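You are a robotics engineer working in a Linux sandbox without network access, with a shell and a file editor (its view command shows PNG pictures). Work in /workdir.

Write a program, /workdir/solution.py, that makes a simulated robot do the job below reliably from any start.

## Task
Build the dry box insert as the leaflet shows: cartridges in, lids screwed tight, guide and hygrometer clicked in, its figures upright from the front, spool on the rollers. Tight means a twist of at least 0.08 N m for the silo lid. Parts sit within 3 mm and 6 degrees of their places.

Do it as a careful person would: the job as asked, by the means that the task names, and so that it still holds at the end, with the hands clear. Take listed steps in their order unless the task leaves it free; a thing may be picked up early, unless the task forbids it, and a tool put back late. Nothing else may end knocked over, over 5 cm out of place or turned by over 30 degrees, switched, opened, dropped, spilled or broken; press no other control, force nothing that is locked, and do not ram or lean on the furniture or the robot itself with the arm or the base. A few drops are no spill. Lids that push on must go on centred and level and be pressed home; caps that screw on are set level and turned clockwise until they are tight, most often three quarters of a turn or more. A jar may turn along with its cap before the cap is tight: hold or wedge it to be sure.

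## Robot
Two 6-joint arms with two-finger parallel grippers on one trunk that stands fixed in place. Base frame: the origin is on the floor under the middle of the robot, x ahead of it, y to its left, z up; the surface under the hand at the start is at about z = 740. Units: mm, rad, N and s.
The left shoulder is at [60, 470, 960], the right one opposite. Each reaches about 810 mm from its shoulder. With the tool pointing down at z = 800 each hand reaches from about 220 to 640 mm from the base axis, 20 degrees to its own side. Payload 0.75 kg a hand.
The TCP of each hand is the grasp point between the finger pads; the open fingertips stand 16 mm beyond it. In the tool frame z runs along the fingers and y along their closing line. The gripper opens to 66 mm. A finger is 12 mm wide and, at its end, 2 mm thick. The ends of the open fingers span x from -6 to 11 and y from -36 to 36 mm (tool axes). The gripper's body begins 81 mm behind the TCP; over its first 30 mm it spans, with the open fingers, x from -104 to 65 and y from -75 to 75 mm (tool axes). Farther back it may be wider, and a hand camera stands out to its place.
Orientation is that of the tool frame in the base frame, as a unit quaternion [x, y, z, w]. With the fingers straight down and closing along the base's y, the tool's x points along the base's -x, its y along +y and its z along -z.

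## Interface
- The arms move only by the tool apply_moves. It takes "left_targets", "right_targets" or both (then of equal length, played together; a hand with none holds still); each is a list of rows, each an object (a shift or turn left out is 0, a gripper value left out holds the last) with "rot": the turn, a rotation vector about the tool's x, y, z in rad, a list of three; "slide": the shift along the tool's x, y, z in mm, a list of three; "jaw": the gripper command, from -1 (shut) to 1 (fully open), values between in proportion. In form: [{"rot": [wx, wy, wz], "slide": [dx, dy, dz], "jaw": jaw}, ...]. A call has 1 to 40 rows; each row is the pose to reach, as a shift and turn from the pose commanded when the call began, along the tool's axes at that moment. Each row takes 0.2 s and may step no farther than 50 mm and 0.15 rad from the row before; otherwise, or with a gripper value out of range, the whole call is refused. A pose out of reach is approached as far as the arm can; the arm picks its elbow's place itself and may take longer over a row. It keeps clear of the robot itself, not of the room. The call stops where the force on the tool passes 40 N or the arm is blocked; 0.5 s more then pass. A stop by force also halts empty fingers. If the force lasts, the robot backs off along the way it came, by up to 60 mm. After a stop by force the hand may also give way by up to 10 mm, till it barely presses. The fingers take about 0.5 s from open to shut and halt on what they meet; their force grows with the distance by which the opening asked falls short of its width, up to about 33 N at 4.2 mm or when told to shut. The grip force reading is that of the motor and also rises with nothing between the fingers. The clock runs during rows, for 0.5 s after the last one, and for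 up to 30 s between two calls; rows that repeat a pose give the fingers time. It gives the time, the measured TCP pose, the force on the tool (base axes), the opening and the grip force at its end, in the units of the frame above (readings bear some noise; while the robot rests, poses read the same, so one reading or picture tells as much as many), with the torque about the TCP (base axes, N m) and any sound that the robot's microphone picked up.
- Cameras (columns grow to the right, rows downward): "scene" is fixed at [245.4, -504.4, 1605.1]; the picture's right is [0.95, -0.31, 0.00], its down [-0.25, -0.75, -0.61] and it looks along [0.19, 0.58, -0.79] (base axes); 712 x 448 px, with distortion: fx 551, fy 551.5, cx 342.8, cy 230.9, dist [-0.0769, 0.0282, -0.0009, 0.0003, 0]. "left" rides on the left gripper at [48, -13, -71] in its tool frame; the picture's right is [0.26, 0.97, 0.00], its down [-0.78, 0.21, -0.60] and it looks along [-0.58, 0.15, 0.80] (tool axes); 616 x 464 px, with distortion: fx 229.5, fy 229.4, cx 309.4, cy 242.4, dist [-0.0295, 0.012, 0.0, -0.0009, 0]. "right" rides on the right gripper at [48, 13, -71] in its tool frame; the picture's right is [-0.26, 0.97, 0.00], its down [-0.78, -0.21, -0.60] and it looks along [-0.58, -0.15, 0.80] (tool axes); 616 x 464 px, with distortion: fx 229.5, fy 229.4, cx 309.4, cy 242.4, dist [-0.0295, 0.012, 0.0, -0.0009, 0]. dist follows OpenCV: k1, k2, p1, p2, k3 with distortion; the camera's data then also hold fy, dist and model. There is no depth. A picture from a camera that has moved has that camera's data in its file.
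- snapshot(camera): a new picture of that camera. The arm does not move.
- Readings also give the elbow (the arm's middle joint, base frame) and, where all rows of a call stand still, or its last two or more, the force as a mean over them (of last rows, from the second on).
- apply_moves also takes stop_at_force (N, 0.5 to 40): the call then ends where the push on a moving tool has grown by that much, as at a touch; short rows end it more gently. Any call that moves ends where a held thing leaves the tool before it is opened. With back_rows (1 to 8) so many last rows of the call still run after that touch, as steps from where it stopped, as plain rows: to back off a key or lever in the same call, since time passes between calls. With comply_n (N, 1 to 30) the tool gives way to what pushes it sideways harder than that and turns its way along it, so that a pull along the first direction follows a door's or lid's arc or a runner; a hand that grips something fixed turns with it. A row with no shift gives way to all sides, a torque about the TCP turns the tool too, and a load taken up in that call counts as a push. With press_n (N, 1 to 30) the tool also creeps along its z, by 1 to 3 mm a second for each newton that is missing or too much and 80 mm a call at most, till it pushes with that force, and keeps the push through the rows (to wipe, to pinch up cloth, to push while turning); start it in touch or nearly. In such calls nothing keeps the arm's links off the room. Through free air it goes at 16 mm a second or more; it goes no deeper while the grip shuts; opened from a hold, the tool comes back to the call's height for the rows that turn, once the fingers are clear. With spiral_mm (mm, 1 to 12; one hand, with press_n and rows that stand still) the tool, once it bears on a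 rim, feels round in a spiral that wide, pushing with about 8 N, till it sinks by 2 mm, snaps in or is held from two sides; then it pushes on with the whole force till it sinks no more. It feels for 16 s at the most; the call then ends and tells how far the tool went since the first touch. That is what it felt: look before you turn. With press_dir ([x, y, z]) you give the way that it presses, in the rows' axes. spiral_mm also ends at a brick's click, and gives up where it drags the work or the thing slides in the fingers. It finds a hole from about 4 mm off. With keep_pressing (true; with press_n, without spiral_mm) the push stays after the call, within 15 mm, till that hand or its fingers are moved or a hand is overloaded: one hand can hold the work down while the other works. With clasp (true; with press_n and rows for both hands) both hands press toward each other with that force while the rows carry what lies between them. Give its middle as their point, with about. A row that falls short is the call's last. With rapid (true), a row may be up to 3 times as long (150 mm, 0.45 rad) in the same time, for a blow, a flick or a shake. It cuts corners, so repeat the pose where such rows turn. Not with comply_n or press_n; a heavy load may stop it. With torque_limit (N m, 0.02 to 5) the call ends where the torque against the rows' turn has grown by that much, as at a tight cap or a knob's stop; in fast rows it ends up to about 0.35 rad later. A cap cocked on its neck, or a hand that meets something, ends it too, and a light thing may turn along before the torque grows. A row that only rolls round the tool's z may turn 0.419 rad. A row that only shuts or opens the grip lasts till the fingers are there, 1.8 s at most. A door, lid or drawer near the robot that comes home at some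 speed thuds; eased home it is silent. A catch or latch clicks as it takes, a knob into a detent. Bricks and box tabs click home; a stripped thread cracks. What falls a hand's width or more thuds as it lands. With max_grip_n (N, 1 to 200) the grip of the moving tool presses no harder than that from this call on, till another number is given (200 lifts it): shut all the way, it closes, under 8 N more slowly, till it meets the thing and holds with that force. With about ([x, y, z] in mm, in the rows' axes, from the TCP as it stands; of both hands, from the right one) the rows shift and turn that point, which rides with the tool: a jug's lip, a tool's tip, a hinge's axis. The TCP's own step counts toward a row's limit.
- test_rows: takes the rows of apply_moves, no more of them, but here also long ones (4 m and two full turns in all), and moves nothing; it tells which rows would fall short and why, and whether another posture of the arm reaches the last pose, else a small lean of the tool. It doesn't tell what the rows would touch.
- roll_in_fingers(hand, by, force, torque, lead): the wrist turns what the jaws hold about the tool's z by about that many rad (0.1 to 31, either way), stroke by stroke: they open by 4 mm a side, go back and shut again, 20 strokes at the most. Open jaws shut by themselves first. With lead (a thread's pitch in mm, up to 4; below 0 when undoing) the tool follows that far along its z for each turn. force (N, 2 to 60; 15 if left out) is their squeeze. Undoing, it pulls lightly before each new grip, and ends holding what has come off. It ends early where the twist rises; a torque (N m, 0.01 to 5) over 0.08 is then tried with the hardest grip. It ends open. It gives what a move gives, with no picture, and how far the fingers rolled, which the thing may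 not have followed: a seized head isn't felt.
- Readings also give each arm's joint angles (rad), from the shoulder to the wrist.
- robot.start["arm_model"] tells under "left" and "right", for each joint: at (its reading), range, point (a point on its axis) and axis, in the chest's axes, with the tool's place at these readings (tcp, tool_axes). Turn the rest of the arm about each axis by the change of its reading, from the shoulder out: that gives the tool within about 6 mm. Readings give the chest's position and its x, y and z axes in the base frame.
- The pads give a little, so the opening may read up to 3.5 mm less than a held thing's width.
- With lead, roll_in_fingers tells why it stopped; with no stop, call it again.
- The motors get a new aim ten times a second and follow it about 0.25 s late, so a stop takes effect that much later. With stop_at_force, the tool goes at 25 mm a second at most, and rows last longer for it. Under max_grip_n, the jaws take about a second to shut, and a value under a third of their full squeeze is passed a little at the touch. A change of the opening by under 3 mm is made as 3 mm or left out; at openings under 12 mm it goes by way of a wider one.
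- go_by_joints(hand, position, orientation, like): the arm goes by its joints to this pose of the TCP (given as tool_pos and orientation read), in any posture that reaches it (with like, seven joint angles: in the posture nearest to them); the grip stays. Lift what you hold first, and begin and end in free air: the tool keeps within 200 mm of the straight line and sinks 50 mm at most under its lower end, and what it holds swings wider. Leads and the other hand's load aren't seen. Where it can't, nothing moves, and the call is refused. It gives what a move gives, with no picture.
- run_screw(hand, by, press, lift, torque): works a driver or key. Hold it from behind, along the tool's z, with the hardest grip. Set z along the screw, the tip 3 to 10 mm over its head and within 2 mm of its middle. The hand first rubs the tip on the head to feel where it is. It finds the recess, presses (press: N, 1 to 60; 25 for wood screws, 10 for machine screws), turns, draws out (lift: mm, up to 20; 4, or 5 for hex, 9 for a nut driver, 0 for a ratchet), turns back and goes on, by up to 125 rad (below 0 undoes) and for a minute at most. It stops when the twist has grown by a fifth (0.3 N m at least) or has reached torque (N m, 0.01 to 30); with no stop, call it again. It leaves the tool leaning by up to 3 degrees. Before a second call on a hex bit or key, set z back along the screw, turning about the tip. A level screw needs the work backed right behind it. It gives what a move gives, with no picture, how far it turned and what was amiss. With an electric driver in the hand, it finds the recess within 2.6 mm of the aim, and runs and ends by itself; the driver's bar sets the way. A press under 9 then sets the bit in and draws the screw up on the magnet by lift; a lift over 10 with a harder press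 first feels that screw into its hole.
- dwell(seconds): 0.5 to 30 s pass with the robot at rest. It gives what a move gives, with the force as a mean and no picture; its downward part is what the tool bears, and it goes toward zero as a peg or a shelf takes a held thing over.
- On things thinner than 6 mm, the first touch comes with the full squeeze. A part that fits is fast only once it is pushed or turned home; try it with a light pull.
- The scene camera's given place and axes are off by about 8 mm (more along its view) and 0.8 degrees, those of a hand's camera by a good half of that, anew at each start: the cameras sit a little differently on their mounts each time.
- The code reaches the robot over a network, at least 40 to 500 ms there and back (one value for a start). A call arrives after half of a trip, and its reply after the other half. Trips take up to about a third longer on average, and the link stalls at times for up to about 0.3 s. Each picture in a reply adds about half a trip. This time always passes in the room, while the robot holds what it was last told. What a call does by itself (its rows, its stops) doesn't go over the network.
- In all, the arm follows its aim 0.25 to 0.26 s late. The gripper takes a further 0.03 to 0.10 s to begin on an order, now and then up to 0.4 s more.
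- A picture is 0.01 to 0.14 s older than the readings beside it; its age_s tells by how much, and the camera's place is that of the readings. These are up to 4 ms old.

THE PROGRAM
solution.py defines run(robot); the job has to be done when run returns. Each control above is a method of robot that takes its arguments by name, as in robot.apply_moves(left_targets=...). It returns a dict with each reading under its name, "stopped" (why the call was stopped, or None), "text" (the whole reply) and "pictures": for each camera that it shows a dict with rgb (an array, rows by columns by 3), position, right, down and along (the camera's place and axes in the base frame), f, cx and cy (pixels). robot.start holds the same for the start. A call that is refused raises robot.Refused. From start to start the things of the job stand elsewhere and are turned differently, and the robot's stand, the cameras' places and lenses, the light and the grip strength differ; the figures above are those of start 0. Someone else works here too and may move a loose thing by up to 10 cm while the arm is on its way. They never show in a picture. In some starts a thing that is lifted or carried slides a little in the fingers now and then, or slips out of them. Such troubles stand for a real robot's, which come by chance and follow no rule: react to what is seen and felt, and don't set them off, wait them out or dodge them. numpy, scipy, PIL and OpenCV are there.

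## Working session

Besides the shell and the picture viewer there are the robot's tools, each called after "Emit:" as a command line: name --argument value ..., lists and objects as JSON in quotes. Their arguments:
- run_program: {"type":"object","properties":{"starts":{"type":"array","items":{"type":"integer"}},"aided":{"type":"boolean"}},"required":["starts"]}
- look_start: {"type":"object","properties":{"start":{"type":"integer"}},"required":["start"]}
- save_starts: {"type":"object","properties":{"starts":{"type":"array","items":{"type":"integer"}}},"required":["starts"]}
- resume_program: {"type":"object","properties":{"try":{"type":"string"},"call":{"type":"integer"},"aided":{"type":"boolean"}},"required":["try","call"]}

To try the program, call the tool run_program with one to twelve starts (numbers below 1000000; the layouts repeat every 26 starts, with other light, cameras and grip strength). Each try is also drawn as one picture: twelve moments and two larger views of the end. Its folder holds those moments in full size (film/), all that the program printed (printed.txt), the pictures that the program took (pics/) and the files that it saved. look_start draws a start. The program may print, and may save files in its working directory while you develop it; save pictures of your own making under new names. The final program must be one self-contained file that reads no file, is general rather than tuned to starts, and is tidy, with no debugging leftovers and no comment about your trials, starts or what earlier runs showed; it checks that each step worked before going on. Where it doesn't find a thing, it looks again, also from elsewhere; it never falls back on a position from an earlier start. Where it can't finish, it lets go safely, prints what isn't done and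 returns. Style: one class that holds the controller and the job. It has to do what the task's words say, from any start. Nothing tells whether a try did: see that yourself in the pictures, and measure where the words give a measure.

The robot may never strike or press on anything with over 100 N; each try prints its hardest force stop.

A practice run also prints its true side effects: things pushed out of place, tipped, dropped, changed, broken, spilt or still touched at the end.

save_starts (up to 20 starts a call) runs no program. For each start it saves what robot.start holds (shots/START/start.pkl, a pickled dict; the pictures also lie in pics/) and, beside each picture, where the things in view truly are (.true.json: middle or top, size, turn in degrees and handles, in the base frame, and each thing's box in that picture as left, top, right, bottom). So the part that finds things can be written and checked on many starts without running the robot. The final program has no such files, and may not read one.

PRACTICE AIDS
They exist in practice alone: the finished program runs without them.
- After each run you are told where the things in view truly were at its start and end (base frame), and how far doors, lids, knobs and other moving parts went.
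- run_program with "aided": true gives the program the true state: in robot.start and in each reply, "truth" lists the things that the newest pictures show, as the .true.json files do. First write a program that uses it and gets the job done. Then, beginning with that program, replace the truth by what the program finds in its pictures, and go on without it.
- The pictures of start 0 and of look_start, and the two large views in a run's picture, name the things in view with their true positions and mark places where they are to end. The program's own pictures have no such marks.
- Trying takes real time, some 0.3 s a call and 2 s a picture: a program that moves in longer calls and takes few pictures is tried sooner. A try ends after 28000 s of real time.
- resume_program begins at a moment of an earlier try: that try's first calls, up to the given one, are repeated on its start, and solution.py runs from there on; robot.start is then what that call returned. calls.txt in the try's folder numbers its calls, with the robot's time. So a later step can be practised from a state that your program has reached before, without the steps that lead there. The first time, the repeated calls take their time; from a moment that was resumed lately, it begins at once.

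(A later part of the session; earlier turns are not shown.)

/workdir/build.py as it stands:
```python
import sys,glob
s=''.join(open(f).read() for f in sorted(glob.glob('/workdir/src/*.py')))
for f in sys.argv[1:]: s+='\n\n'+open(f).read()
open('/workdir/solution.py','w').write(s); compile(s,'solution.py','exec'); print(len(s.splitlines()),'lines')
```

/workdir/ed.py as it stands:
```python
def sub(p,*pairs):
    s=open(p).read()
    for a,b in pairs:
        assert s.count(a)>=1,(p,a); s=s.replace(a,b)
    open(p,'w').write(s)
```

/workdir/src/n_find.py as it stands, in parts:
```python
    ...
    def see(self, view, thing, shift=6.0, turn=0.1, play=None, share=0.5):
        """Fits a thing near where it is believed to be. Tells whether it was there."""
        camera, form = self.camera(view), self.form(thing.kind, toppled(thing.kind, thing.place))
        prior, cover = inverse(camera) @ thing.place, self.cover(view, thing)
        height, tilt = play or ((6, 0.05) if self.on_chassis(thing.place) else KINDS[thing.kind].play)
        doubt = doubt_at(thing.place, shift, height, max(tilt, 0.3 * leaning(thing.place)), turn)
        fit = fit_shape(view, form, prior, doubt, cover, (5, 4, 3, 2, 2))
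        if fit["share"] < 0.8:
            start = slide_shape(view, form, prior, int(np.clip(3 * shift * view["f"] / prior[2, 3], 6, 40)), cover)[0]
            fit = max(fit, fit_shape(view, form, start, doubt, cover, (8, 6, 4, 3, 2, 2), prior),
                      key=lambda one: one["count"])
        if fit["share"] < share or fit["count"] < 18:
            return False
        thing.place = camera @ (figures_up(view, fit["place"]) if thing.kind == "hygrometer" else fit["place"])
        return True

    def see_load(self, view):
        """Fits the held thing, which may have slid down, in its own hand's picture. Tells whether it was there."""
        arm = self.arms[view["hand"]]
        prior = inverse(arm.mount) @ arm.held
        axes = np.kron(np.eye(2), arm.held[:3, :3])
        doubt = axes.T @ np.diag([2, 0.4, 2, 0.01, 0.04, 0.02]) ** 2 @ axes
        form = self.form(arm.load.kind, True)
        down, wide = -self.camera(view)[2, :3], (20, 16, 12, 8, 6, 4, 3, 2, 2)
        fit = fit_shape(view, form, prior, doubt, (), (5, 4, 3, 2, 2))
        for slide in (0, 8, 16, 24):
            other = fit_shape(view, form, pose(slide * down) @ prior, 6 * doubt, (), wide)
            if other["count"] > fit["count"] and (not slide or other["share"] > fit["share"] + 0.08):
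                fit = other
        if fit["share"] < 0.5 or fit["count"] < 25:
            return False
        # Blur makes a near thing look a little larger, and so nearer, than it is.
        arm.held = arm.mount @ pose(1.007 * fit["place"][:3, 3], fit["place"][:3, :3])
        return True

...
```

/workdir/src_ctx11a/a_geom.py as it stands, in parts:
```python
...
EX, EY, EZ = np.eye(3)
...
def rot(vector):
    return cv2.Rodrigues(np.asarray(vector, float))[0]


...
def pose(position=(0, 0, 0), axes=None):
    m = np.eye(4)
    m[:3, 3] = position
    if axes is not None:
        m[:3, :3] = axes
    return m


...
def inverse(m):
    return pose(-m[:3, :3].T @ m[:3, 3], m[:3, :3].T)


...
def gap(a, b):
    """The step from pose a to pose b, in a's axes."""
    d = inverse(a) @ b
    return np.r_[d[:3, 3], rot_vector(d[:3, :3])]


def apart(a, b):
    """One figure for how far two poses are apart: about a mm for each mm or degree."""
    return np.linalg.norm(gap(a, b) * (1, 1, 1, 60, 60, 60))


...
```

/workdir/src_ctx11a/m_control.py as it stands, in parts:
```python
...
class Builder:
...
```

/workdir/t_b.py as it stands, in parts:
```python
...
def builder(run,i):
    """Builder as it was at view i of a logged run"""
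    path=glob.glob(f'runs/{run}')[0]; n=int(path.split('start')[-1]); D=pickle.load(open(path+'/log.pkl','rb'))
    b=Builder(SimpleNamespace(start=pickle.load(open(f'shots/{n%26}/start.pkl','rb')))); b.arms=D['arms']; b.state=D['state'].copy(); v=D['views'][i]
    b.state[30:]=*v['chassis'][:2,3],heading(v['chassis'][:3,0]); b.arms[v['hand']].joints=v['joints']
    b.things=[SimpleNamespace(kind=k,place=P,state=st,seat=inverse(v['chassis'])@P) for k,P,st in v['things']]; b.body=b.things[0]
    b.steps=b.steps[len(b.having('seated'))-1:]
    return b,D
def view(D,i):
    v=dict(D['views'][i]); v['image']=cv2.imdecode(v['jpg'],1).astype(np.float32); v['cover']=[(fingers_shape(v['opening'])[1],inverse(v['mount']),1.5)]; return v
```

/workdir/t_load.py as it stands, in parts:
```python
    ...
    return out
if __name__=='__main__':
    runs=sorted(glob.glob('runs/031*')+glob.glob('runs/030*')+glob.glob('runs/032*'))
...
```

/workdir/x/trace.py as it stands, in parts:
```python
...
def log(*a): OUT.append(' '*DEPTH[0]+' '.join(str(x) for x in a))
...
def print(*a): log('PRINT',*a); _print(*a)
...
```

View /workdir/v/a.png

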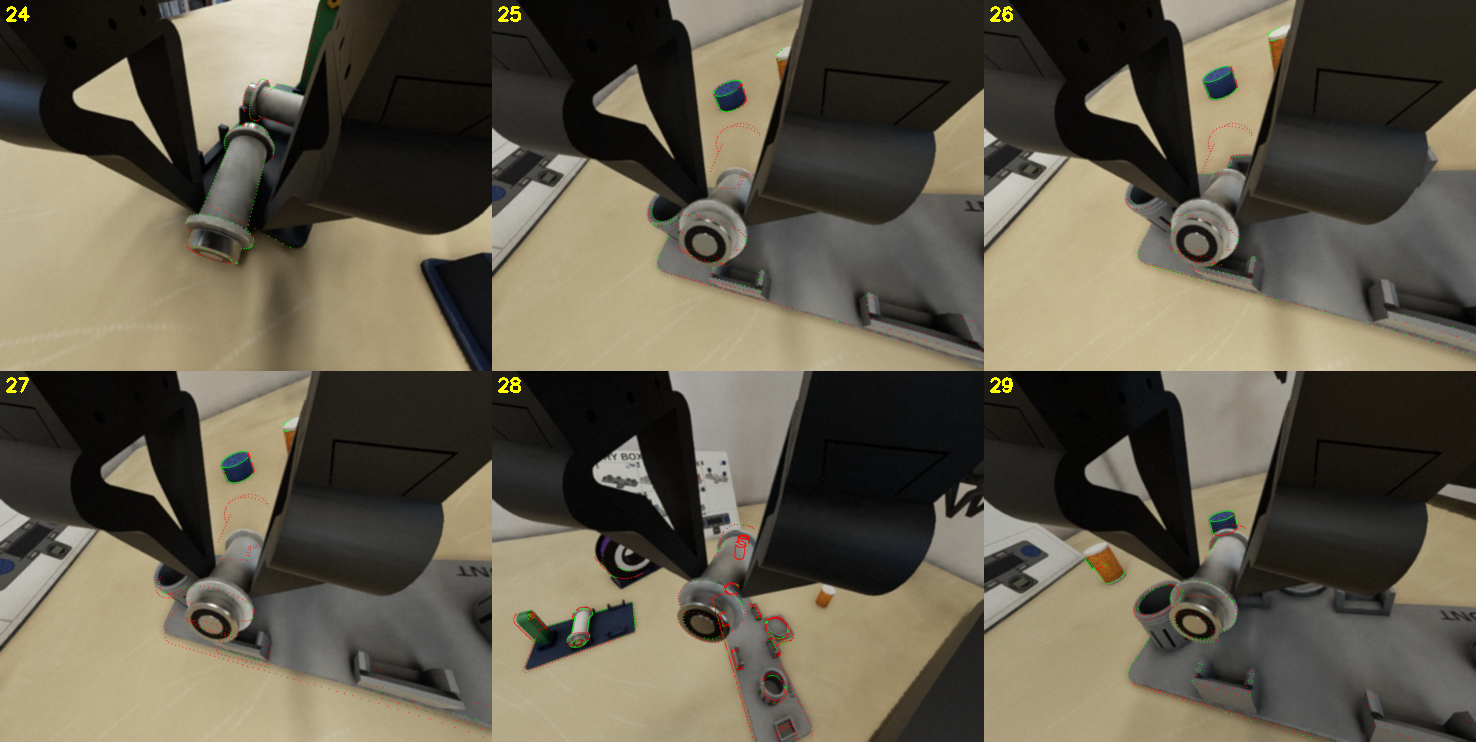

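```bash
cd /workdir && cp src/n_find.py /tmp/n_find_old.py && cat > t_e.py <<'EOF'
from ed import sub
sub('src/n_find.py',
 ('''        """Fits the held thing, which may have slid down, in its own hand's picture. Tells whether it was there."""''',
  '''        """Fits the held thing, which may have slid or swung, in its own hand's picture. Tells whether it was there."""'''),
 ('''        for slide in (0, 8, 16, 24):
            other = fit_shape(view, form, pose(slide * down) @ prior, 6 * doubt, (), wide)
''','''        for slide, swing in ((0, 0), (8, 0), (16, 0), (24, 0), (4, -0.35), (4, 0.35), (13, -0.35), (13, 0.35)):
            if swing and fit["share"] > 0.7:
                break
            start = pose(slide * down) @ inverse(arm.mount) @ pose(axes=rot(swing * EY)) @ arm.held
            other = fit_shape(view, form, start, 6 * doubt, (), wide)
'''))
EOF
python3 t_e.py; cat > t_load2.py <<'EOF'
from t_b import *
import textwrap, multiprocessing as mp
np.set_printoptions(precision=1,suppress=True,linewidth=200)
old=open('/tmp/n_find_old.py').read(); i=old.index('    def see_load'); j=old.index('    # ---',i); G=dict(globals()); exec(textwrap.dedent(old[i:j]),G)
_f=fit_shape; LAST=[]
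def fit_shape(*a,**k):
    f=_f(*a,**k); LAST.append(f); return f
G['fit_shape']=fit_shape
def one(path):
    run=path[5:]; out=[]; n=0
    b,D=builder(run,30)
    for i,v in enumerate(D['views']):
        if not v['held']: continue
        arm=b.arms[v['hand']]; vw=view(D,i); arm.mount=v['mount']; arm.load=SimpleNamespace(kind=v['held'][0]); res=[]
        for f in (G['see_load'],Builder.see_load):
            arm.held=v['held'][1]; LAST.clear(); ok=f(b,vw); res.append((ok,arm.held,max(x['share'] for x in LAST),len(LAST)))
        n+=1
        if res[0][0]!=res[1][0] or apart(res[0][1],res[1][1])>.01: out.append('%s v%d %s old %s %.2f new %s %.2f %s'%(run,i,v['held'][0],res[0][0],res[0][2],res[1][0],res[1][2],gap(res[0][1],res[1][1])*[1,1,1,57,57,57]))
    return n,out
if __name__=='__main__':
    P=[p for r in sys.argv[1:] for p in sorted(glob.glob(f'runs/{r}*')) if os.path.exists(p+'/log.pkl')]
    with mp.Pool(4) as pool: R=pool.map(one,P)
    print(sum(n for n,_ in R),'views')
    for _,o in R:
        for l in o: print(l)
EOF
nproc; OMP_NUM_THREADS=1 OPENBLAS_NUM_THREADS=1 timeout 570 python3 t_load2.py 038 040 041 042 043
```

```text
2multiprocessing.pool.RemoteTraceback: 
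"""
Traceback (most recent call last):
  File "/workdir/t_load2.py", line 16, in one
    arm.held=v['held'][1]; LAST.clear(); ok=f(b,vw); res.append((ok,arm.held,max(x['share'] for x in LAST),len(LAST)))
                                                                             ~~~^^^^^^^^^^^^^^^^^^^^^^^^^^
ValueError: max() iterable argument is empty
"""

The above exception was the direct cause of the following exception:

Traceback (most recent call last):
  File "/workdir/t_load2.py", line 22, in <module>
    with mp.Pool(4) as pool: R=pool.map(one,P)
                               ~~~~~~~~^^^^^^^
ValueError: max() iterable argument is empty
```

```bash
cd /workdir && sed -i "s/^G\['fit_shape'\]=fit_shape/import t_b; G['fit_shape']=t_b.fit_shape=fit_shape/; s/mp.Pool(4)/mp.Pool(2)/" t_load2.py; time OMP_NUM_THREADS=1 OPENBLAS_NUM_THREADS=1 timeout 570 python3 t_load2.py 038 040 041 042 043
```

```text
1068 views
043_start1035 v25 roller old False 0.21 new True 0.66 [-16.8  -0.6  -3.2   0.2 -34.8   0.1]
043_start1035 v26 roller old False 0.19 new True 0.69 [-17.4  -0.6  -3.5  -0.1 -35.9  -0. ]
043_start1035 v27 roller old True 0.63 new True 0.73 [-1.8 -0.9  0.2  2.1 -4.9 -0.5]
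real	1m33.307s
user	2m58.793s
sys	0m0.720s
```

```bash
cd /workdir && python3 build.py && python3 t_lint.py; grep -n "see v.*guide\|see_load" runs/042_start1016/trace.txt | tail -9;  grep -n "see v.*guide" runs/042_start1012/trace.txt | tail -5
```

```text
1908 lines
unused def run
unused def __init__
191:  see_load v74 -> True 0.94/116 [ 7.7 -0.3 25. ] tilt -20.2
193:  see_load v75 -> True 0.85/105 [ 7.7 -0.3 25.1] tilt -20.2
211:  see v78 guide@[486. 258. 744.] -> True 0.69/46 
212:  see v79 guide@[485. 260. 744.] -> True 0.79/56 
213:  see v80 guide@[486. 260. 743.] 2.00 0.03 -> True 0.83/59 
216:  see_load v81 -> True 0.75/66 [-8.8 -0.9 62. ] tilt 10.8
218:  see_load v82 -> True 0.74/65 [-8.7 -1.1 62. ] tilt 10.7
227:  see v83 guide@[251.  37. 746.] 3 0.10 (3 0.04) 0.42 -> True 0.84/65 [-146.    1.    4.]
240:  see_load v87 -> True 0.70/87 [-1.3 45.9  5.9] tilt 4.9
204:  see v76 guide@[465. 446. 743.] -> True 0.55/21 
205:  see v77 guide@[466. 447. 743.] -> True 0.79/56 
206:  see v78 guide@[466. 447. 743.] 2.00 0.03 -> True 0.79/56 
220:  see v81 guide@[249.  81. 746.] 3 0.10 (3 0.04) 0.42 -> True 0.87/78 [-147.   -1.    6.]
```

```bash
cd /workdir && python3 vv.py 042_start1016 3 0.8 82 83 88 && cp v/a.png v/b.png && python3 vv.py 042_start1012 3 0.8 80 81 86 && python3 -c "
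import cv2,numpy as np
cv2.imwrite('v/a.png',np.vstack([cv2.imread('v/b.png'),cv2.imread('v/a.png')]))"; grep -n "guide" src/d_parts.py | head
```

```text
93 lllllllllllllrrrrrrrrrrrllllllllllllrrrrrrrrrrrrrrrrrrrrrrrrrrrrrrrrrrrrrrrrrrllllllllllrrrrr
91 llllllllllrrrrrrrrllllllllllllllllrrrrrrrrrrrrrrrrrrrrrrrrrrrrrrrrrrrrrrrrrrllllllllllrrrrr
4:# The chassis has its origin on the table between the silos, the guide's socket toward -x and its
93:def guide_shape(foot=22.0):
94:    """The guide, as it shows from this height up."""
114:    """The holder in which the rollers and the guide are handed out, with the guide toward -x."""
146:          "hygrometer": hygrometer_shape, "guide": guide_shape, "whole guide": lambda: guide_shape(0.0),
```

View /workdir/v/a.png

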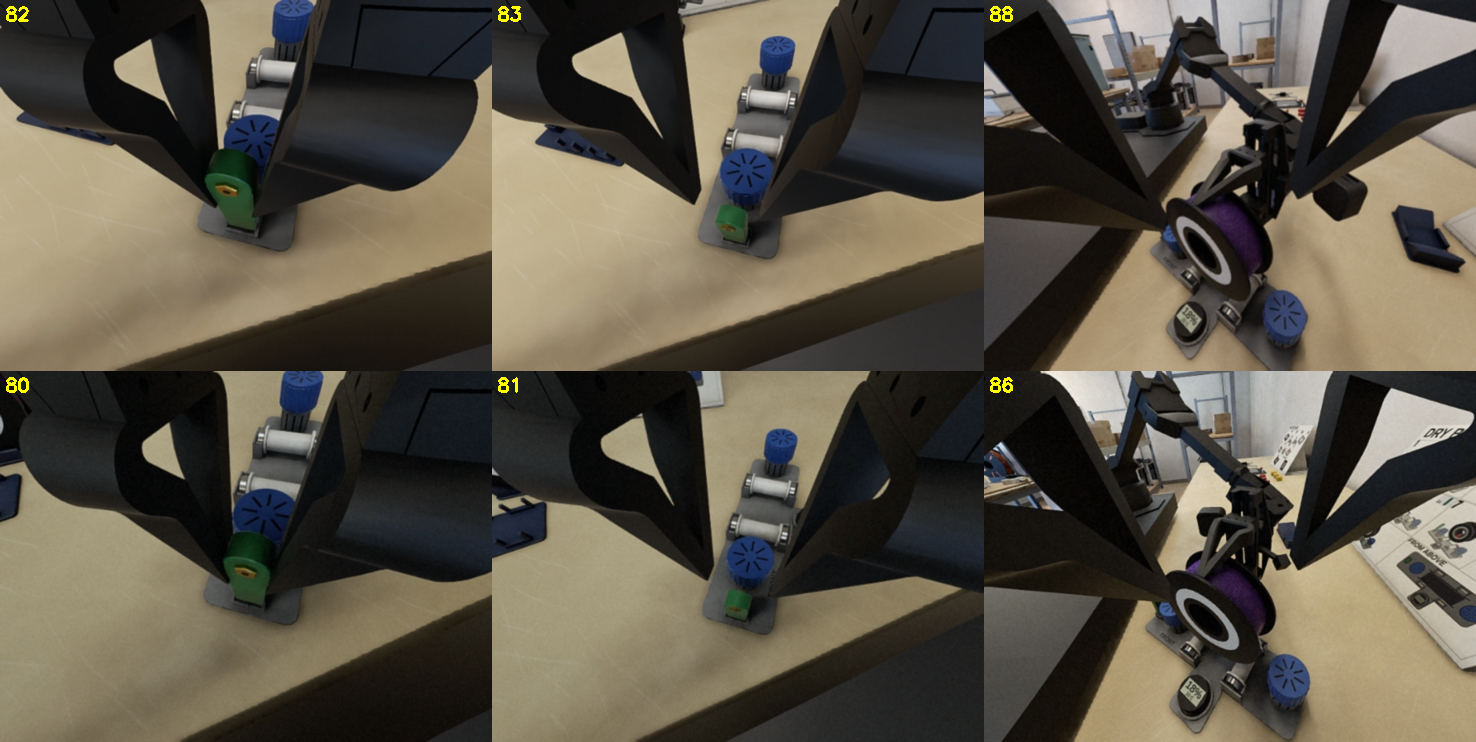

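```bash
cd /workdir && python3 build.py x/trace.py
```

```text
2008 lines
```

Emit:
run_program --starts '[1036,1037,1038,1039,1040,1041,1042,1043,1044,1045,1046,1047]' --aided true

```text
start 1036: the program ran to its end; ended at 612 s after 314 calls; force stops 0; side effects: none; picture: runs/044_start1036/film.png
truly, at the start (base frame, mm): insert chassis middle [404.0, -72.0, 762.0], turned -99.0 degrees; spool roller middle [462.0, 193.0, 760.0], turned 12.0 degrees; spool roller middle [473.0, 139.0, 760.0], turned 12.0 degrees; desiccant cartridge middle [542.0, -210.0, 767.0], turned -107.0 degrees; desiccant cartridge middle [378.0, -295.0, 767.0], turned -67.0 degrees; sample spool middle [597.0, 77.0, 815.0], turned -116.0 degrees; silo lid middle [454.0, -297.0, 754.0], turned -73.0 degrees; silo lid middle [600.0, -332.0, 754.0], turned -128.0 degrees; hygrometer middle [617.0, -203.0, 750.0], turned -50.0 degrees; filament guide middle [451.0, 244.0, 785.0], turned -78.0 degrees; roller rest middle [463.0, 188.0, 750.0], turned -78.0 degrees; spool chock middle [597.0, 77.0, 752.0], turned -116.0 degrees
truly, at the end (base frame, mm): insert chassis middle [334.0, -30.0, 762.0], turned -42.0 degrees; sample spool middle [366.0, -22.0, 832.0], turned 138.0 degrees; silo lid middle [440.0, -89.0, 790.0], turned -164.0 degrees; hygrometer middle [321.0, -73.0, 755.0], turned -41.0 degrees; roller rest middle [461.0, 190.0, 750.0], turned -78.0 degrees
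The insert is built.

start 1037: the program ran to its end; ended at 676 s after 318 calls; force stops 0; side effects: none; picture: runs/044_start1037/film.png
truly, at the start (base frame, mm): insert chassis middle [538.0, 52.0, 762.0], turned -179.0 degrees; spool roller middle [471.0, 323.0, 760.0], turned -6.0 degrees; spool roller middle [465.0, 269.0, 760.0], turned -6.0 degrees; desiccant cartridge middle [527.0, -93.0, 767.0], turned -108.0 degrees; desiccant cartridge middle [346.0, -156.0, 767.0], turned -163.0 degrees; sample spool middle [599.0, 284.0, 815.0], turned -118.0 degrees; silo lid middle [528.0, -172.0, 754.0], turned 89.0 degrees; silo lid middle [527.0, -318.0, 754.0], turned 98.0 degrees; hygrometer middle [665.0, -243.0, 750.0], turned -51.0 degrees; filament guide middle [477.0, 375.0, 785.0], turned -96.0 degrees; roller rest middle [470.0, 318.0, 750.0], turned -96.0 degrees
truly, at the end (base frame, mm): insert chassis middle [343.0, -27.0, 762.0], turned -41.0 degrees; spool roller middle [343.0, 8.0, 762.0], turned 49.0 degrees; spool roller middle [405.0, -45.0, 762.0], turned -131.0 degrees; sample spool middle [374.0, -19.0, 832.0], turned 139.0 degrees; silo lid middle [299.0, 46.0, 790.0], turned -135.0 degrees; silo lid middle [449.0, -83.0, 790.0], turned 22.0 degrees; hygrometer middle [330.0, -70.0, 755.0], turned -40.0 degrees; roller rest middle [470.0, 320.0, 750.0], turned -96.0 degrees; spool chock middle [599.0, 284.0, 752.0], turned -118.0 degrees
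The insert is built.

start 1038: the program ran to its end; ended at 669 s after 333 calls; force stops 0; side effects: none; picture: runs/044_start1038/film.png
truly, at the start (base frame, mm): insert chassis middle [443.0, 46.0, 762.0], turned 147.0 degrees; spool roller middle [466.0, 392.0, 760.0], turned 3.0 degrees; spool roller middle [482.0, 321.0, 757.0], turned -78.0 degrees; desiccant cartridge middle [469.0, -155.0, 767.0], turned -68.0 degrees; desiccant cartridge middle [405.0, -200.0, 767.0], turned 170.0 degrees; sample spool middle [575.0, 327.0, 815.0], turned -90.0 degrees; silo lid middle [562.0, -141.0, 754.0], turned -83.0 degrees; silo lid middle [533.0, -229.0, 754.0], turned -166.0 degrees; hygrometer middle [668.0, -197.0, 750.0], turned -159.0 degrees; filament guide middle [463.0, 444.0, 785.0], turned -87.0 degrees
truly, at the end (base frame, mm): insert chassis middle [330.0, -26.0, 762.0], turned -35.0 degrees; sample spool middle [360.0, -15.0, 832.0], turned 145.0 degrees; silo lid middle [442.0, -71.0, 790.0], turned -85.0 degrees; roller rest middle [467.0, 386.0, 750.0], turned -86.0 degrees; spool chock middle [575.0, 327.0, 752.0], turned -89.0 degrees
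The insert is built.

start 1039: the program ran to its end; ended at 775 s after 401 calls; force stops 0; side effects: none; picture: runs/044_start1039/film.png
truly, at the start (base frame, mm): insert chassis middle [512.0, -13.0, 762.0], turned 6.0 degrees; spool roller middle [344.0, 182.0, 760.0], turned 15.0 degrees; spool roller middle [358.0, 129.0, 760.0], turned 15.0 degrees; desiccant cartridge middle [451.0, -132.0, 767.0], turned -93.0 degrees; desiccant cartridge middle [380.0, -257.0, 767.0], turned -129.0 degrees; sample spool middle [589.0, 312.0, 815.0], turned -110.0 degrees; silo lid middle [582.0, -172.0, 754.0], turned -99.0 degrees; silo lid middle [510.0, -228.0, 754.0], turned -82.0 degrees; hygrometer middle [664.0, -210.0, 750.0], turned -26.0 degrees; filament guide middle [330.0, 232.0, 785.0], turned -75.0 degrees; roller rest middle [345.0, 176.0, 750.0], turned -75.0 degrees; spool chock middle [589.0, 312.0, 752.0], turned -110.0 degrees
truly, at the end (base frame, mm): insert chassis middle [342.0, -35.0, 762.0], turned -22.0 degrees; spool roller middle [331.0, -2.0, 762.0], turned -112.0 degrees; sample spool middle [369.0, -17.0, 832.0], turned 158.0 degrees; silo lid middle [277.0, 20.0, 790.0], turned 69.0 degrees; filament guide middle [234.0, 38.0, 786.0], turned -22.0 degrees; roller rest middle [344.0, 179.0, 750.0], turned -75.0 degrees; spool chock middle [587.0, 312.0, 752.0], turned -109.0 degrees
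The insert is built.

start 1040: the program ran to its end; ended at 674 s after 325 calls; force stops 0; side effects: none; picture: runs/044_start1040/film.png
truly, at the start (base frame, mm): insert chassis middle [383.0, -19.0, 762.0], turned 171.0 degrees; spool roller middle [487.0, 314.0, 760.0], turned -3.0 degrees; spool roller middle [487.0, 246.0, 759.0], turned 135.0 degrees; desiccant cartridge middle [605.0, -23.0, 767.0], turned 155.0 degrees; desiccant cartridge middle [373.0, -190.0, 767.0], turned -77.0 degrees; sample spool middle [617.0, 385.0, 815.0], turned -112.0 degrees; silo lid middle [506.0, -173.0, 754.0], turned -112.0 degrees; silo lid middle [622.0, -282.0, 754.0], turned -86.0 degrees; hygrometer middle [653.0, -200.0, 750.0], turned -33.0 degrees; filament guide middle [490.0, 366.0, 785.0], turned -93.0 degrees; roller rest middle [487.0, 308.0, 750.0], turned -93.0 degrees
truly, at the end (base frame, mm): insert chassis middle [322.0, -40.0, 762.0], turned -47.0 degrees; spool roller middle [326.0, -5.0, 762.0], turned -137.0 degrees; spool roller middle [382.0, -64.0, 762.0], turned 43.0 degrees; sample spool middle [354.0, -34.0, 832.0], turned 133.0 degrees; silo lid middle [286.0, 38.0, 790.0], turned 19.0 degrees; silo lid middle [422.0, -106.0, 790.0], turned -72.0 degrees; hygrometer middle [305.0, -81.0, 755.0], turned -46.0 degrees; filament guide middle [254.0, 72.0, 786.0], turned -46.0 degrees; roller rest middle [486.0, 311.0, 750.0], turned -92.0 degrees; spool chock middle [616.0, 385.0, 752.0], turned -112.0 degrees
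The insert is built.

start 1041: the program ran to its end; ended at 634 s after 308 calls; force stops 0; side effects: none; picture: runs/044_start1041/film.png
truly, at the start (base frame, mm): insert chassis middle [468.0, -37.0, 762.0], turned 22.0 degrees; spool roller middle [516.0, 236.0, 760.0], turned 26.0 degrees; spool roller middle [540.0, 186.0, 760.0], turned 26.0 degrees; desiccant cartridge middle [500.0, -205.0, 767.0], turned -91.0 degrees; desiccant cartridge middle [525.0, -304.0, 767.0], turned -123.0 degrees; sample spool middle [673.0, 336.0, 815.0], turned -94.0 degrees; silo lid middle [561.0, -199.0, 754.0], turned 100.0 degrees; silo lid middle [600.0, -334.0, 754.0], turned 61.0 degrees; hygrometer middle [715.0, -229.0, 750.0], turned -83.0 degrees; filament guide middle [494.0, 283.0, 785.0], turned -64.0 degrees; roller rest middle [519.0, 230.0, 750.0], turned -64.0 degrees
truly, at the end (base frame, mm): insert chassis middle [335.0, -30.0, 762.0], turned -35.0 degrees; spool roller middle [332.0, 5.0, 762.0], turned -125.0 degrees; spool roller middle [399.0, -41.0, 762.0], turned -125.0 degrees; sample spool middle [365.0, -19.0, 832.0], turned 145.0 degrees; silo lid middle [446.0, -76.0, 790.0], turned 11.0 degrees; silo lid middle [285.0, 39.0, 790.0], turned -149.0 degrees; hygrometer middle [326.0, -74.0, 755.0], turned -34.0 degrees; filament guide middle [246.0, 66.0, 786.0], turned -35.0 degrees; roller rest middle [518.0, 232.0, 750.0], turned -64.0 degrees
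The insert is built.

start 1042: the program ran to its end; ended at 738 s after 347 calls; force stops 4, the hardest at 40 N; side effects: none; picture: runs/044_start1042/film.png
truly, at the start (base frame, mm): insert chassis middle [436.0, -102.0, 762.0], turned -96.0 degrees; spool roller middle [456.0, 213.0, 760.0], turned -33.0 degrees; spool roller middle [426.0, 167.0, 760.0], turned -33.0 degrees; desiccant cartridge middle [607.0, -178.0, 767.0], turned 163.0 degrees; desiccant cartridge middle [453.0, -361.0, 767.0], turned -25.0 degrees; sample spool middle [715.0, 94.0, 815.0], turned -102.0 degrees; silo lid middle [674.0, -225.0, 754.0], turned -124.0 degrees; silo lid middle [553.0, -416.0, 754.0], turned -48.0 degrees; hygrometer middle [680.0, -357.0, 750.0], turned -28.0 degrees; filament guide middle [484.0, 257.0, 785.0], turned -123.0 degrees; roller rest middle [452.0, 208.0, 750.0], turned -123.0 degrees
truly, at the end (base frame, mm): insert chassis middle [343.0, -49.0, 762.0], turned -31.0 degrees; spool roller middle [338.0, -15.0, 762.0], turned -121.0 degrees; spool roller middle [408.0, -56.0, 762.0], turned -121.0 degrees; sample spool middle [373.0, -35.0, 832.0], turned 149.0 degrees; silo lid middle [458.0, -86.0, 790.0], turned -126.0 degrees; silo lid middle [288.0, 15.0, 790.0], turned 132.0 degrees; filament guide middle [248.0, 39.0, 786.0], turned 149.0 degrees; roller rest middle [450.0, 209.0, 750.0], turned -123.0 degrees
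The insert is built.

start 1043: the program ran to its end; ended at 722 s after 352 calls; force stops 0; side effects: none; picture: runs/044_start1043/film.png
truly, at the start (base frame, mm): insert chassis middle [574.0, 6.0, 762.0], turned 169.0 degrees; spool roller middle [500.0, 255.0, 760.0], turned 37.0 degrees; spool roller middle [533.0, 211.0, 760.0], turned 37.0 degrees; desiccant cartridge middle [558.0, -142.0, 767.0], turned -92.0 degrees; desiccant cartridge middle [359.0, -201.0, 767.0], turned -112.0 degrees; sample spool middle [696.0, 248.0, 815.0], turned -69.0 degrees; silo lid middle [601.0, -218.0, 754.0], turned -27.0 degrees; silo lid middle [631.0, -335.0, 754.0], turned -129.0 degrees; hygrometer middle [686.0, -188.0, 750.0], turned -55.0 degrees; filament guide middle [468.0, 296.0, 785.0], turned -53.0 degrees; roller rest middle [503.0, 250.0, 750.0], turned -53.0 degrees
truly, at the end (base frame, mm): insert chassis middle [341.0, -37.0, 762.0], turned -37.0 degrees; spool roller middle [340.0, -2.0, 762.0], turned -127.0 degrees; spool roller middle [405.0, -50.0, 762.0], turned -127.0 degrees; sample spool middle [372.0, -27.0, 832.0], turned 143.0 degrees; silo lid middle [451.0, -85.0, 790.0], turned -28.0 degrees; silo lid middle [293.0, 33.0, 790.0], turned 123.0 degrees; hygrometer middle [331.0, -81.0, 755.0], turned -37.0 degrees; filament guide middle [255.0, 61.0, 786.0], turned -37.0 degrees; roller rest middle [501.0, 253.0, 750.0], turned -53.0 degrees
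The insert is built.

start 1044: the program ran to its end; ended at 692 s after 361 calls; force stops 0; side effects: none; picture: runs/044_start1044/film.png
truly, at the start (base frame, mm): insert chassis middle [445.0, 104.0, 762.0], turned -159.0 degrees; spool roller middle [377.0, 341.0, 760.0], turned 31.0 degrees; spool roller middle [405.0, 294.0, 760.0], turned 31.0 degrees; desiccant cartridge middle [582.0, -75.0, 767.0], turned 34.0 degrees; desiccant cartridge middle [468.0, -124.0, 767.0], turned -85.0 degrees; sample spool middle [710.0, 365.0, 815.0], turned -109.0 degrees; silo lid middle [564.0, -137.0, 754.0], turned -90.0 degrees; silo lid middle [467.0, -195.0, 754.0], turned -92.0 degrees; hygrometer middle [635.0, -202.0, 750.0], turned -20.0 degrees; filament guide middle [350.0, 386.0, 785.0], turned -59.0 degrees; roller rest middle [380.0, 336.0, 750.0], turned -59.0 degrees
truly, at the end (base frame, mm): insert chassis middle [350.0, -38.0, 762.0], turned -36.0 degrees; spool roller middle [348.0, -3.0, 762.0], turned -126.0 degrees; spool roller middle [414.0, -50.0, 762.0], turned -126.0 degrees; sample spool middle [381.0, -27.0, 832.0], turned 144.0 degrees; silo lid middle [461.0, -84.0, 790.0], turned -92.0 degrees; silo lid middle [301.0, 31.0, 790.0], turned 47.0 degrees; hygrometer middle [341.0, -82.0, 755.0], turned -36.0 degrees; filament guide middle [262.0, 59.0, 786.0], turned -36.0 degrees; roller rest middle [378.0, 338.0, 750.0], turned -59.0 degrees
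The insert is built.

start 1045: the program ran to its end; ended at 792 s after 320 calls; force stops 0; side effects: none; picture: runs/044_start1045/film.png
truly, at the start (base frame, mm): insert chassis middle [466.0, -110.0, 762.0], turned 170.0 degrees; spool roller middle [439.0, 241.0, 760.0], turned -34.0 degrees; spool roller middle [409.0, 195.0, 760.0], turned -34.0 degrees; desiccant cartridge middle [490.0, -238.0, 767.0], turned -98.0 degrees; desiccant cartridge middle [490.0, -319.0, 767.0], turned -75.0 degrees; sample spool middle [610.0, 145.0, 815.0], turned -113.0 degrees; silo lid middle [581.0, -256.0, 754.0], turned -113.0 degrees; silo lid middle [667.0, -356.0, 754.0], turned -68.0 degrees; hygrometer middle [673.0, -259.0, 750.0], turned 163.0 degrees; filament guide middle [468.0, 284.0, 785.0], turned -124.0 degrees; roller rest middle [436.0, 236.0, 750.0], turned -124.0 degrees; spool chock middle [610.0, 145.0, 752.0], turned -113.0 degrees
truly, at the end (base frame, mm): insert chassis middle [350.0, -35.0, 762.0], turned -41.0 degrees; spool roller middle [351.0, 0.0, 762.0], turned -131.0 degrees; spool roller middle [412.0, -53.0, 762.0], turned -131.0 degrees; sample spool middle [382.0, -26.0, 832.0], turned 139.0 degrees; silo lid middle [456.0, -92.0, 790.0], turned -138.0 degrees; hygrometer middle [337.0, -78.0, 755.0], turned -40.0 degrees; roller rest middle [435.0, 239.0, 750.0], turned -124.0 degrees
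The insert is built.

start 1046: the program ran to its end; ended at 616 s after 311 calls; force stops 0; side effects: none; picture: runs/044_start1046/film.png
truly, at the start (base frame, mm): insert chassis middle [488.0, 6.0, 762.0], turned -129.0 degrees; spool roller middle [556.0, 322.0, 760.0], turned 24.0 degrees; spool roller middle [579.0, 272.0, 760.0], turned 24.0 degrees; desiccant cartridge middle [450.0, -218.0, 767.0], turned -89.0 degrees; desiccant cartridge middle [506.0, -298.0, 767.0], turned -88.0 degrees; sample spool middle [717.0, 240.0, 815.0], turned -83.0 degrees; silo lid middle [533.0, -194.0, 754.0], turned -62.0 degrees; silo lid middle [583.0, -292.0, 754.0], turned -80.0 degrees; hygrometer middle [688.0, -233.0, 750.0], turned -79.0 degrees; filament guide middle [535.0, 370.0, 785.0], turned -66.0 degrees; roller rest middle [559.0, 317.0, 750.0], turned -66.0 degrees
truly, at the end (base frame, mm): insert chassis middle [332.0, -23.0, 762.0], turned -41.0 degrees; spool roller middle [333.0, 11.0, 762.0], turned -131.0 degrees; spool roller middle [394.0, -42.0, 762.0], turned -131.0 degrees; sample spool middle [364.0, -15.0, 832.0], turned 139.0 degrees; silo lid middle [438.0, -80.0, 790.0], turned -154.0 degrees; silo lid middle [289.0, 50.0, 790.0], turned 68.0 degrees; hygrometer middle [319.0, -66.0, 755.0], turned -41.0 degrees; filament guide middle [254.0, 81.0, 786.0], turned -40.0 degrees; roller rest middle [557.0, 319.0, 750.0], turned -65.0 degrees
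The insert is built.

start 1047: the program ran to its end; ended at 676 s after 322 calls; force stops 0; side effects: none; picture: runs/044_start1047/film.png
truly, at the start (base frame, mm): insert chassis middle [366.0, 13.0, 762.0], turned -29.0 degrees; spool roller middle [428.0, 308.0, 760.0], turned -2.0 degrees; spool roller middle [426.0, 253.0, 760.0], turned -2.0 degrees; desiccant cartridge middle [417.0, -193.0, 767.0], turned -106.0 degrees; desiccant cartridge middle [489.0, -229.0, 767.0], turned -76.0 degrees; sample spool middle [641.0, 314.0, 815.0], turned -98.0 degrees; silo lid middle [563.0, -184.0, 754.0], turned -64.0 degrees; silo lid middle [662.0, -282.0, 754.0], turned 139.0 degrees; hygrometer middle [623.0, -102.0, 750.0], turned 34.0 degrees; filament guide middle [429.0, 360.0, 785.0], turned -92.0 degrees; roller rest middle [427.0, 302.0, 750.0], turned -92.0 degrees
truly, at the end (base frame, mm): insert chassis middle [347.0, -30.0, 762.0], turned -30.0 degrees; spool roller middle [342.0, 4.0, 762.0], turned -120.0 degrees; spool roller middle [412.0, -36.0, 762.0], turned -120.0 degrees; sample spool middle [377.0, -16.0, 832.0], turned 150.0 degrees; silo lid middle [291.0, 33.0, 790.0], turned 86.0 degrees; silo lid middle [463.0, -65.0, 790.0], turned 170.0 degrees; filament guide middle [250.0, 56.0, 786.0], turned -29.0 degrees; roller rest middle [427.0, 304.0, 750.0], turned -92.0 degrees
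The insert is built.
```

```bash
cd /workdir && python3 ts2.py 044; python3 t_slide4.py 044
```

```text
== 044_start1036 r 0.4/1.1 0°  l 0.8/1.0  h 0.7 1°  g 0.5 0°  s 0.4 0° 
== 044_start1037 r 1.6/0.1 0°  l 1.0/0.9  h 0.1 1°  g 0.5 0°  s 0.7 0° 
   spoo SAID left hand out of reach, approached as far as the arm can: row 5 (row 5: joint 2 at its end (1 is at the shoulder); short by 7.0 mm and 0.0 rad)
== 044_start1038 r 0.7/1.0 0°  l 0.4/0.5  h 0.4 0°  g 0.2 0°  s 0.8 0° 
== 044_start1039 r 1.2/0.6 0°  l 0.0/0.6  h 0.8 0°  g 0.2 0°  s 0.3 0° 
== 044_start1040 r 1.4/0.5 0°  l 1.1/1.5  h 0.6 1°  g 0.9 1°  s 1.2 0° 
== 044_start1041 r 1.0/0.7 0°  l 1.0/0.8  h 0.6 1°  g 0.8 0°  s 0.8 0° 
== 044_start1042 r 0.5/0.9 0°  l 0.5/0.6  h 0.4 0°  g 0.9 0°  s 0.5 0° 
   spoo SAID stopped in row 4 (left hand): the force on the tool passed its limit at 40 N (the readings are from after the stop); the commanded pose is now th
   spoo SAID stopped in row 6 (left hand): the force on the tool passed its limit at 40 N (the readings are from after the stop); the commanded pose is now th
   spoo SAID stopped in row 7 (left hand): the force on the tool passed its limit at 40 N (the readings are from after the stop); the commanded pose is now th
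   spoo SAID stopped in row 10 (left hand): the force on the tool passed its limit at 40 N (the readings are from after the stop); the commanded pose is now t
== 044_start1043 r 0.6/1.2 0°  l 1.2/0.0  h 0.2 0°  g 0.5 0°  s 0.4 0° 
== 044_start1044 r 0.7/0.9 0°  l 1.2/0.3  h 0.1 0°  g 0.8 0°  s 0.1 0° 
   lid DRAG right [96. 1. 44.] 37 .. #187 t388
== 044_start1045 r 0.7/0.1 0°  l 0.8/0.5  h 0.1 1°  g 1.1 0°  s 0.9 0° 
   cart SEEK_CHASSIS right #125 t294
   lid see v57 lid@[ 667. -354. 741.] -> False 0.00/0 TRUTH [590.0, -349.0, 754.0] tilt 0
== 044_start1046 r 0.7/1.1 0°  l 0.5/0.2  h 0.1 0°  g 0.5 1°  s 0.4 0° 
   guid see v69 guide@[538. 371. 746.] -> False 1.00/16 TRUTH [534.0, 372.0, 785.0] tilt 0
== 044_start1047 r 0.2/0.9 0°  l 0.6/0.9  h 0.5 0°  g 1.1 1°  s 0.5 0° 
044_start1038 ['5:cartridge 4.7']
044_start1040 ['1:roller 4.4']
044_start1041 ['5:lid 3.8']
044_start1043 ['4:cartridge 4.0']
044_start1046 ['4:cartridge 4.1']
```

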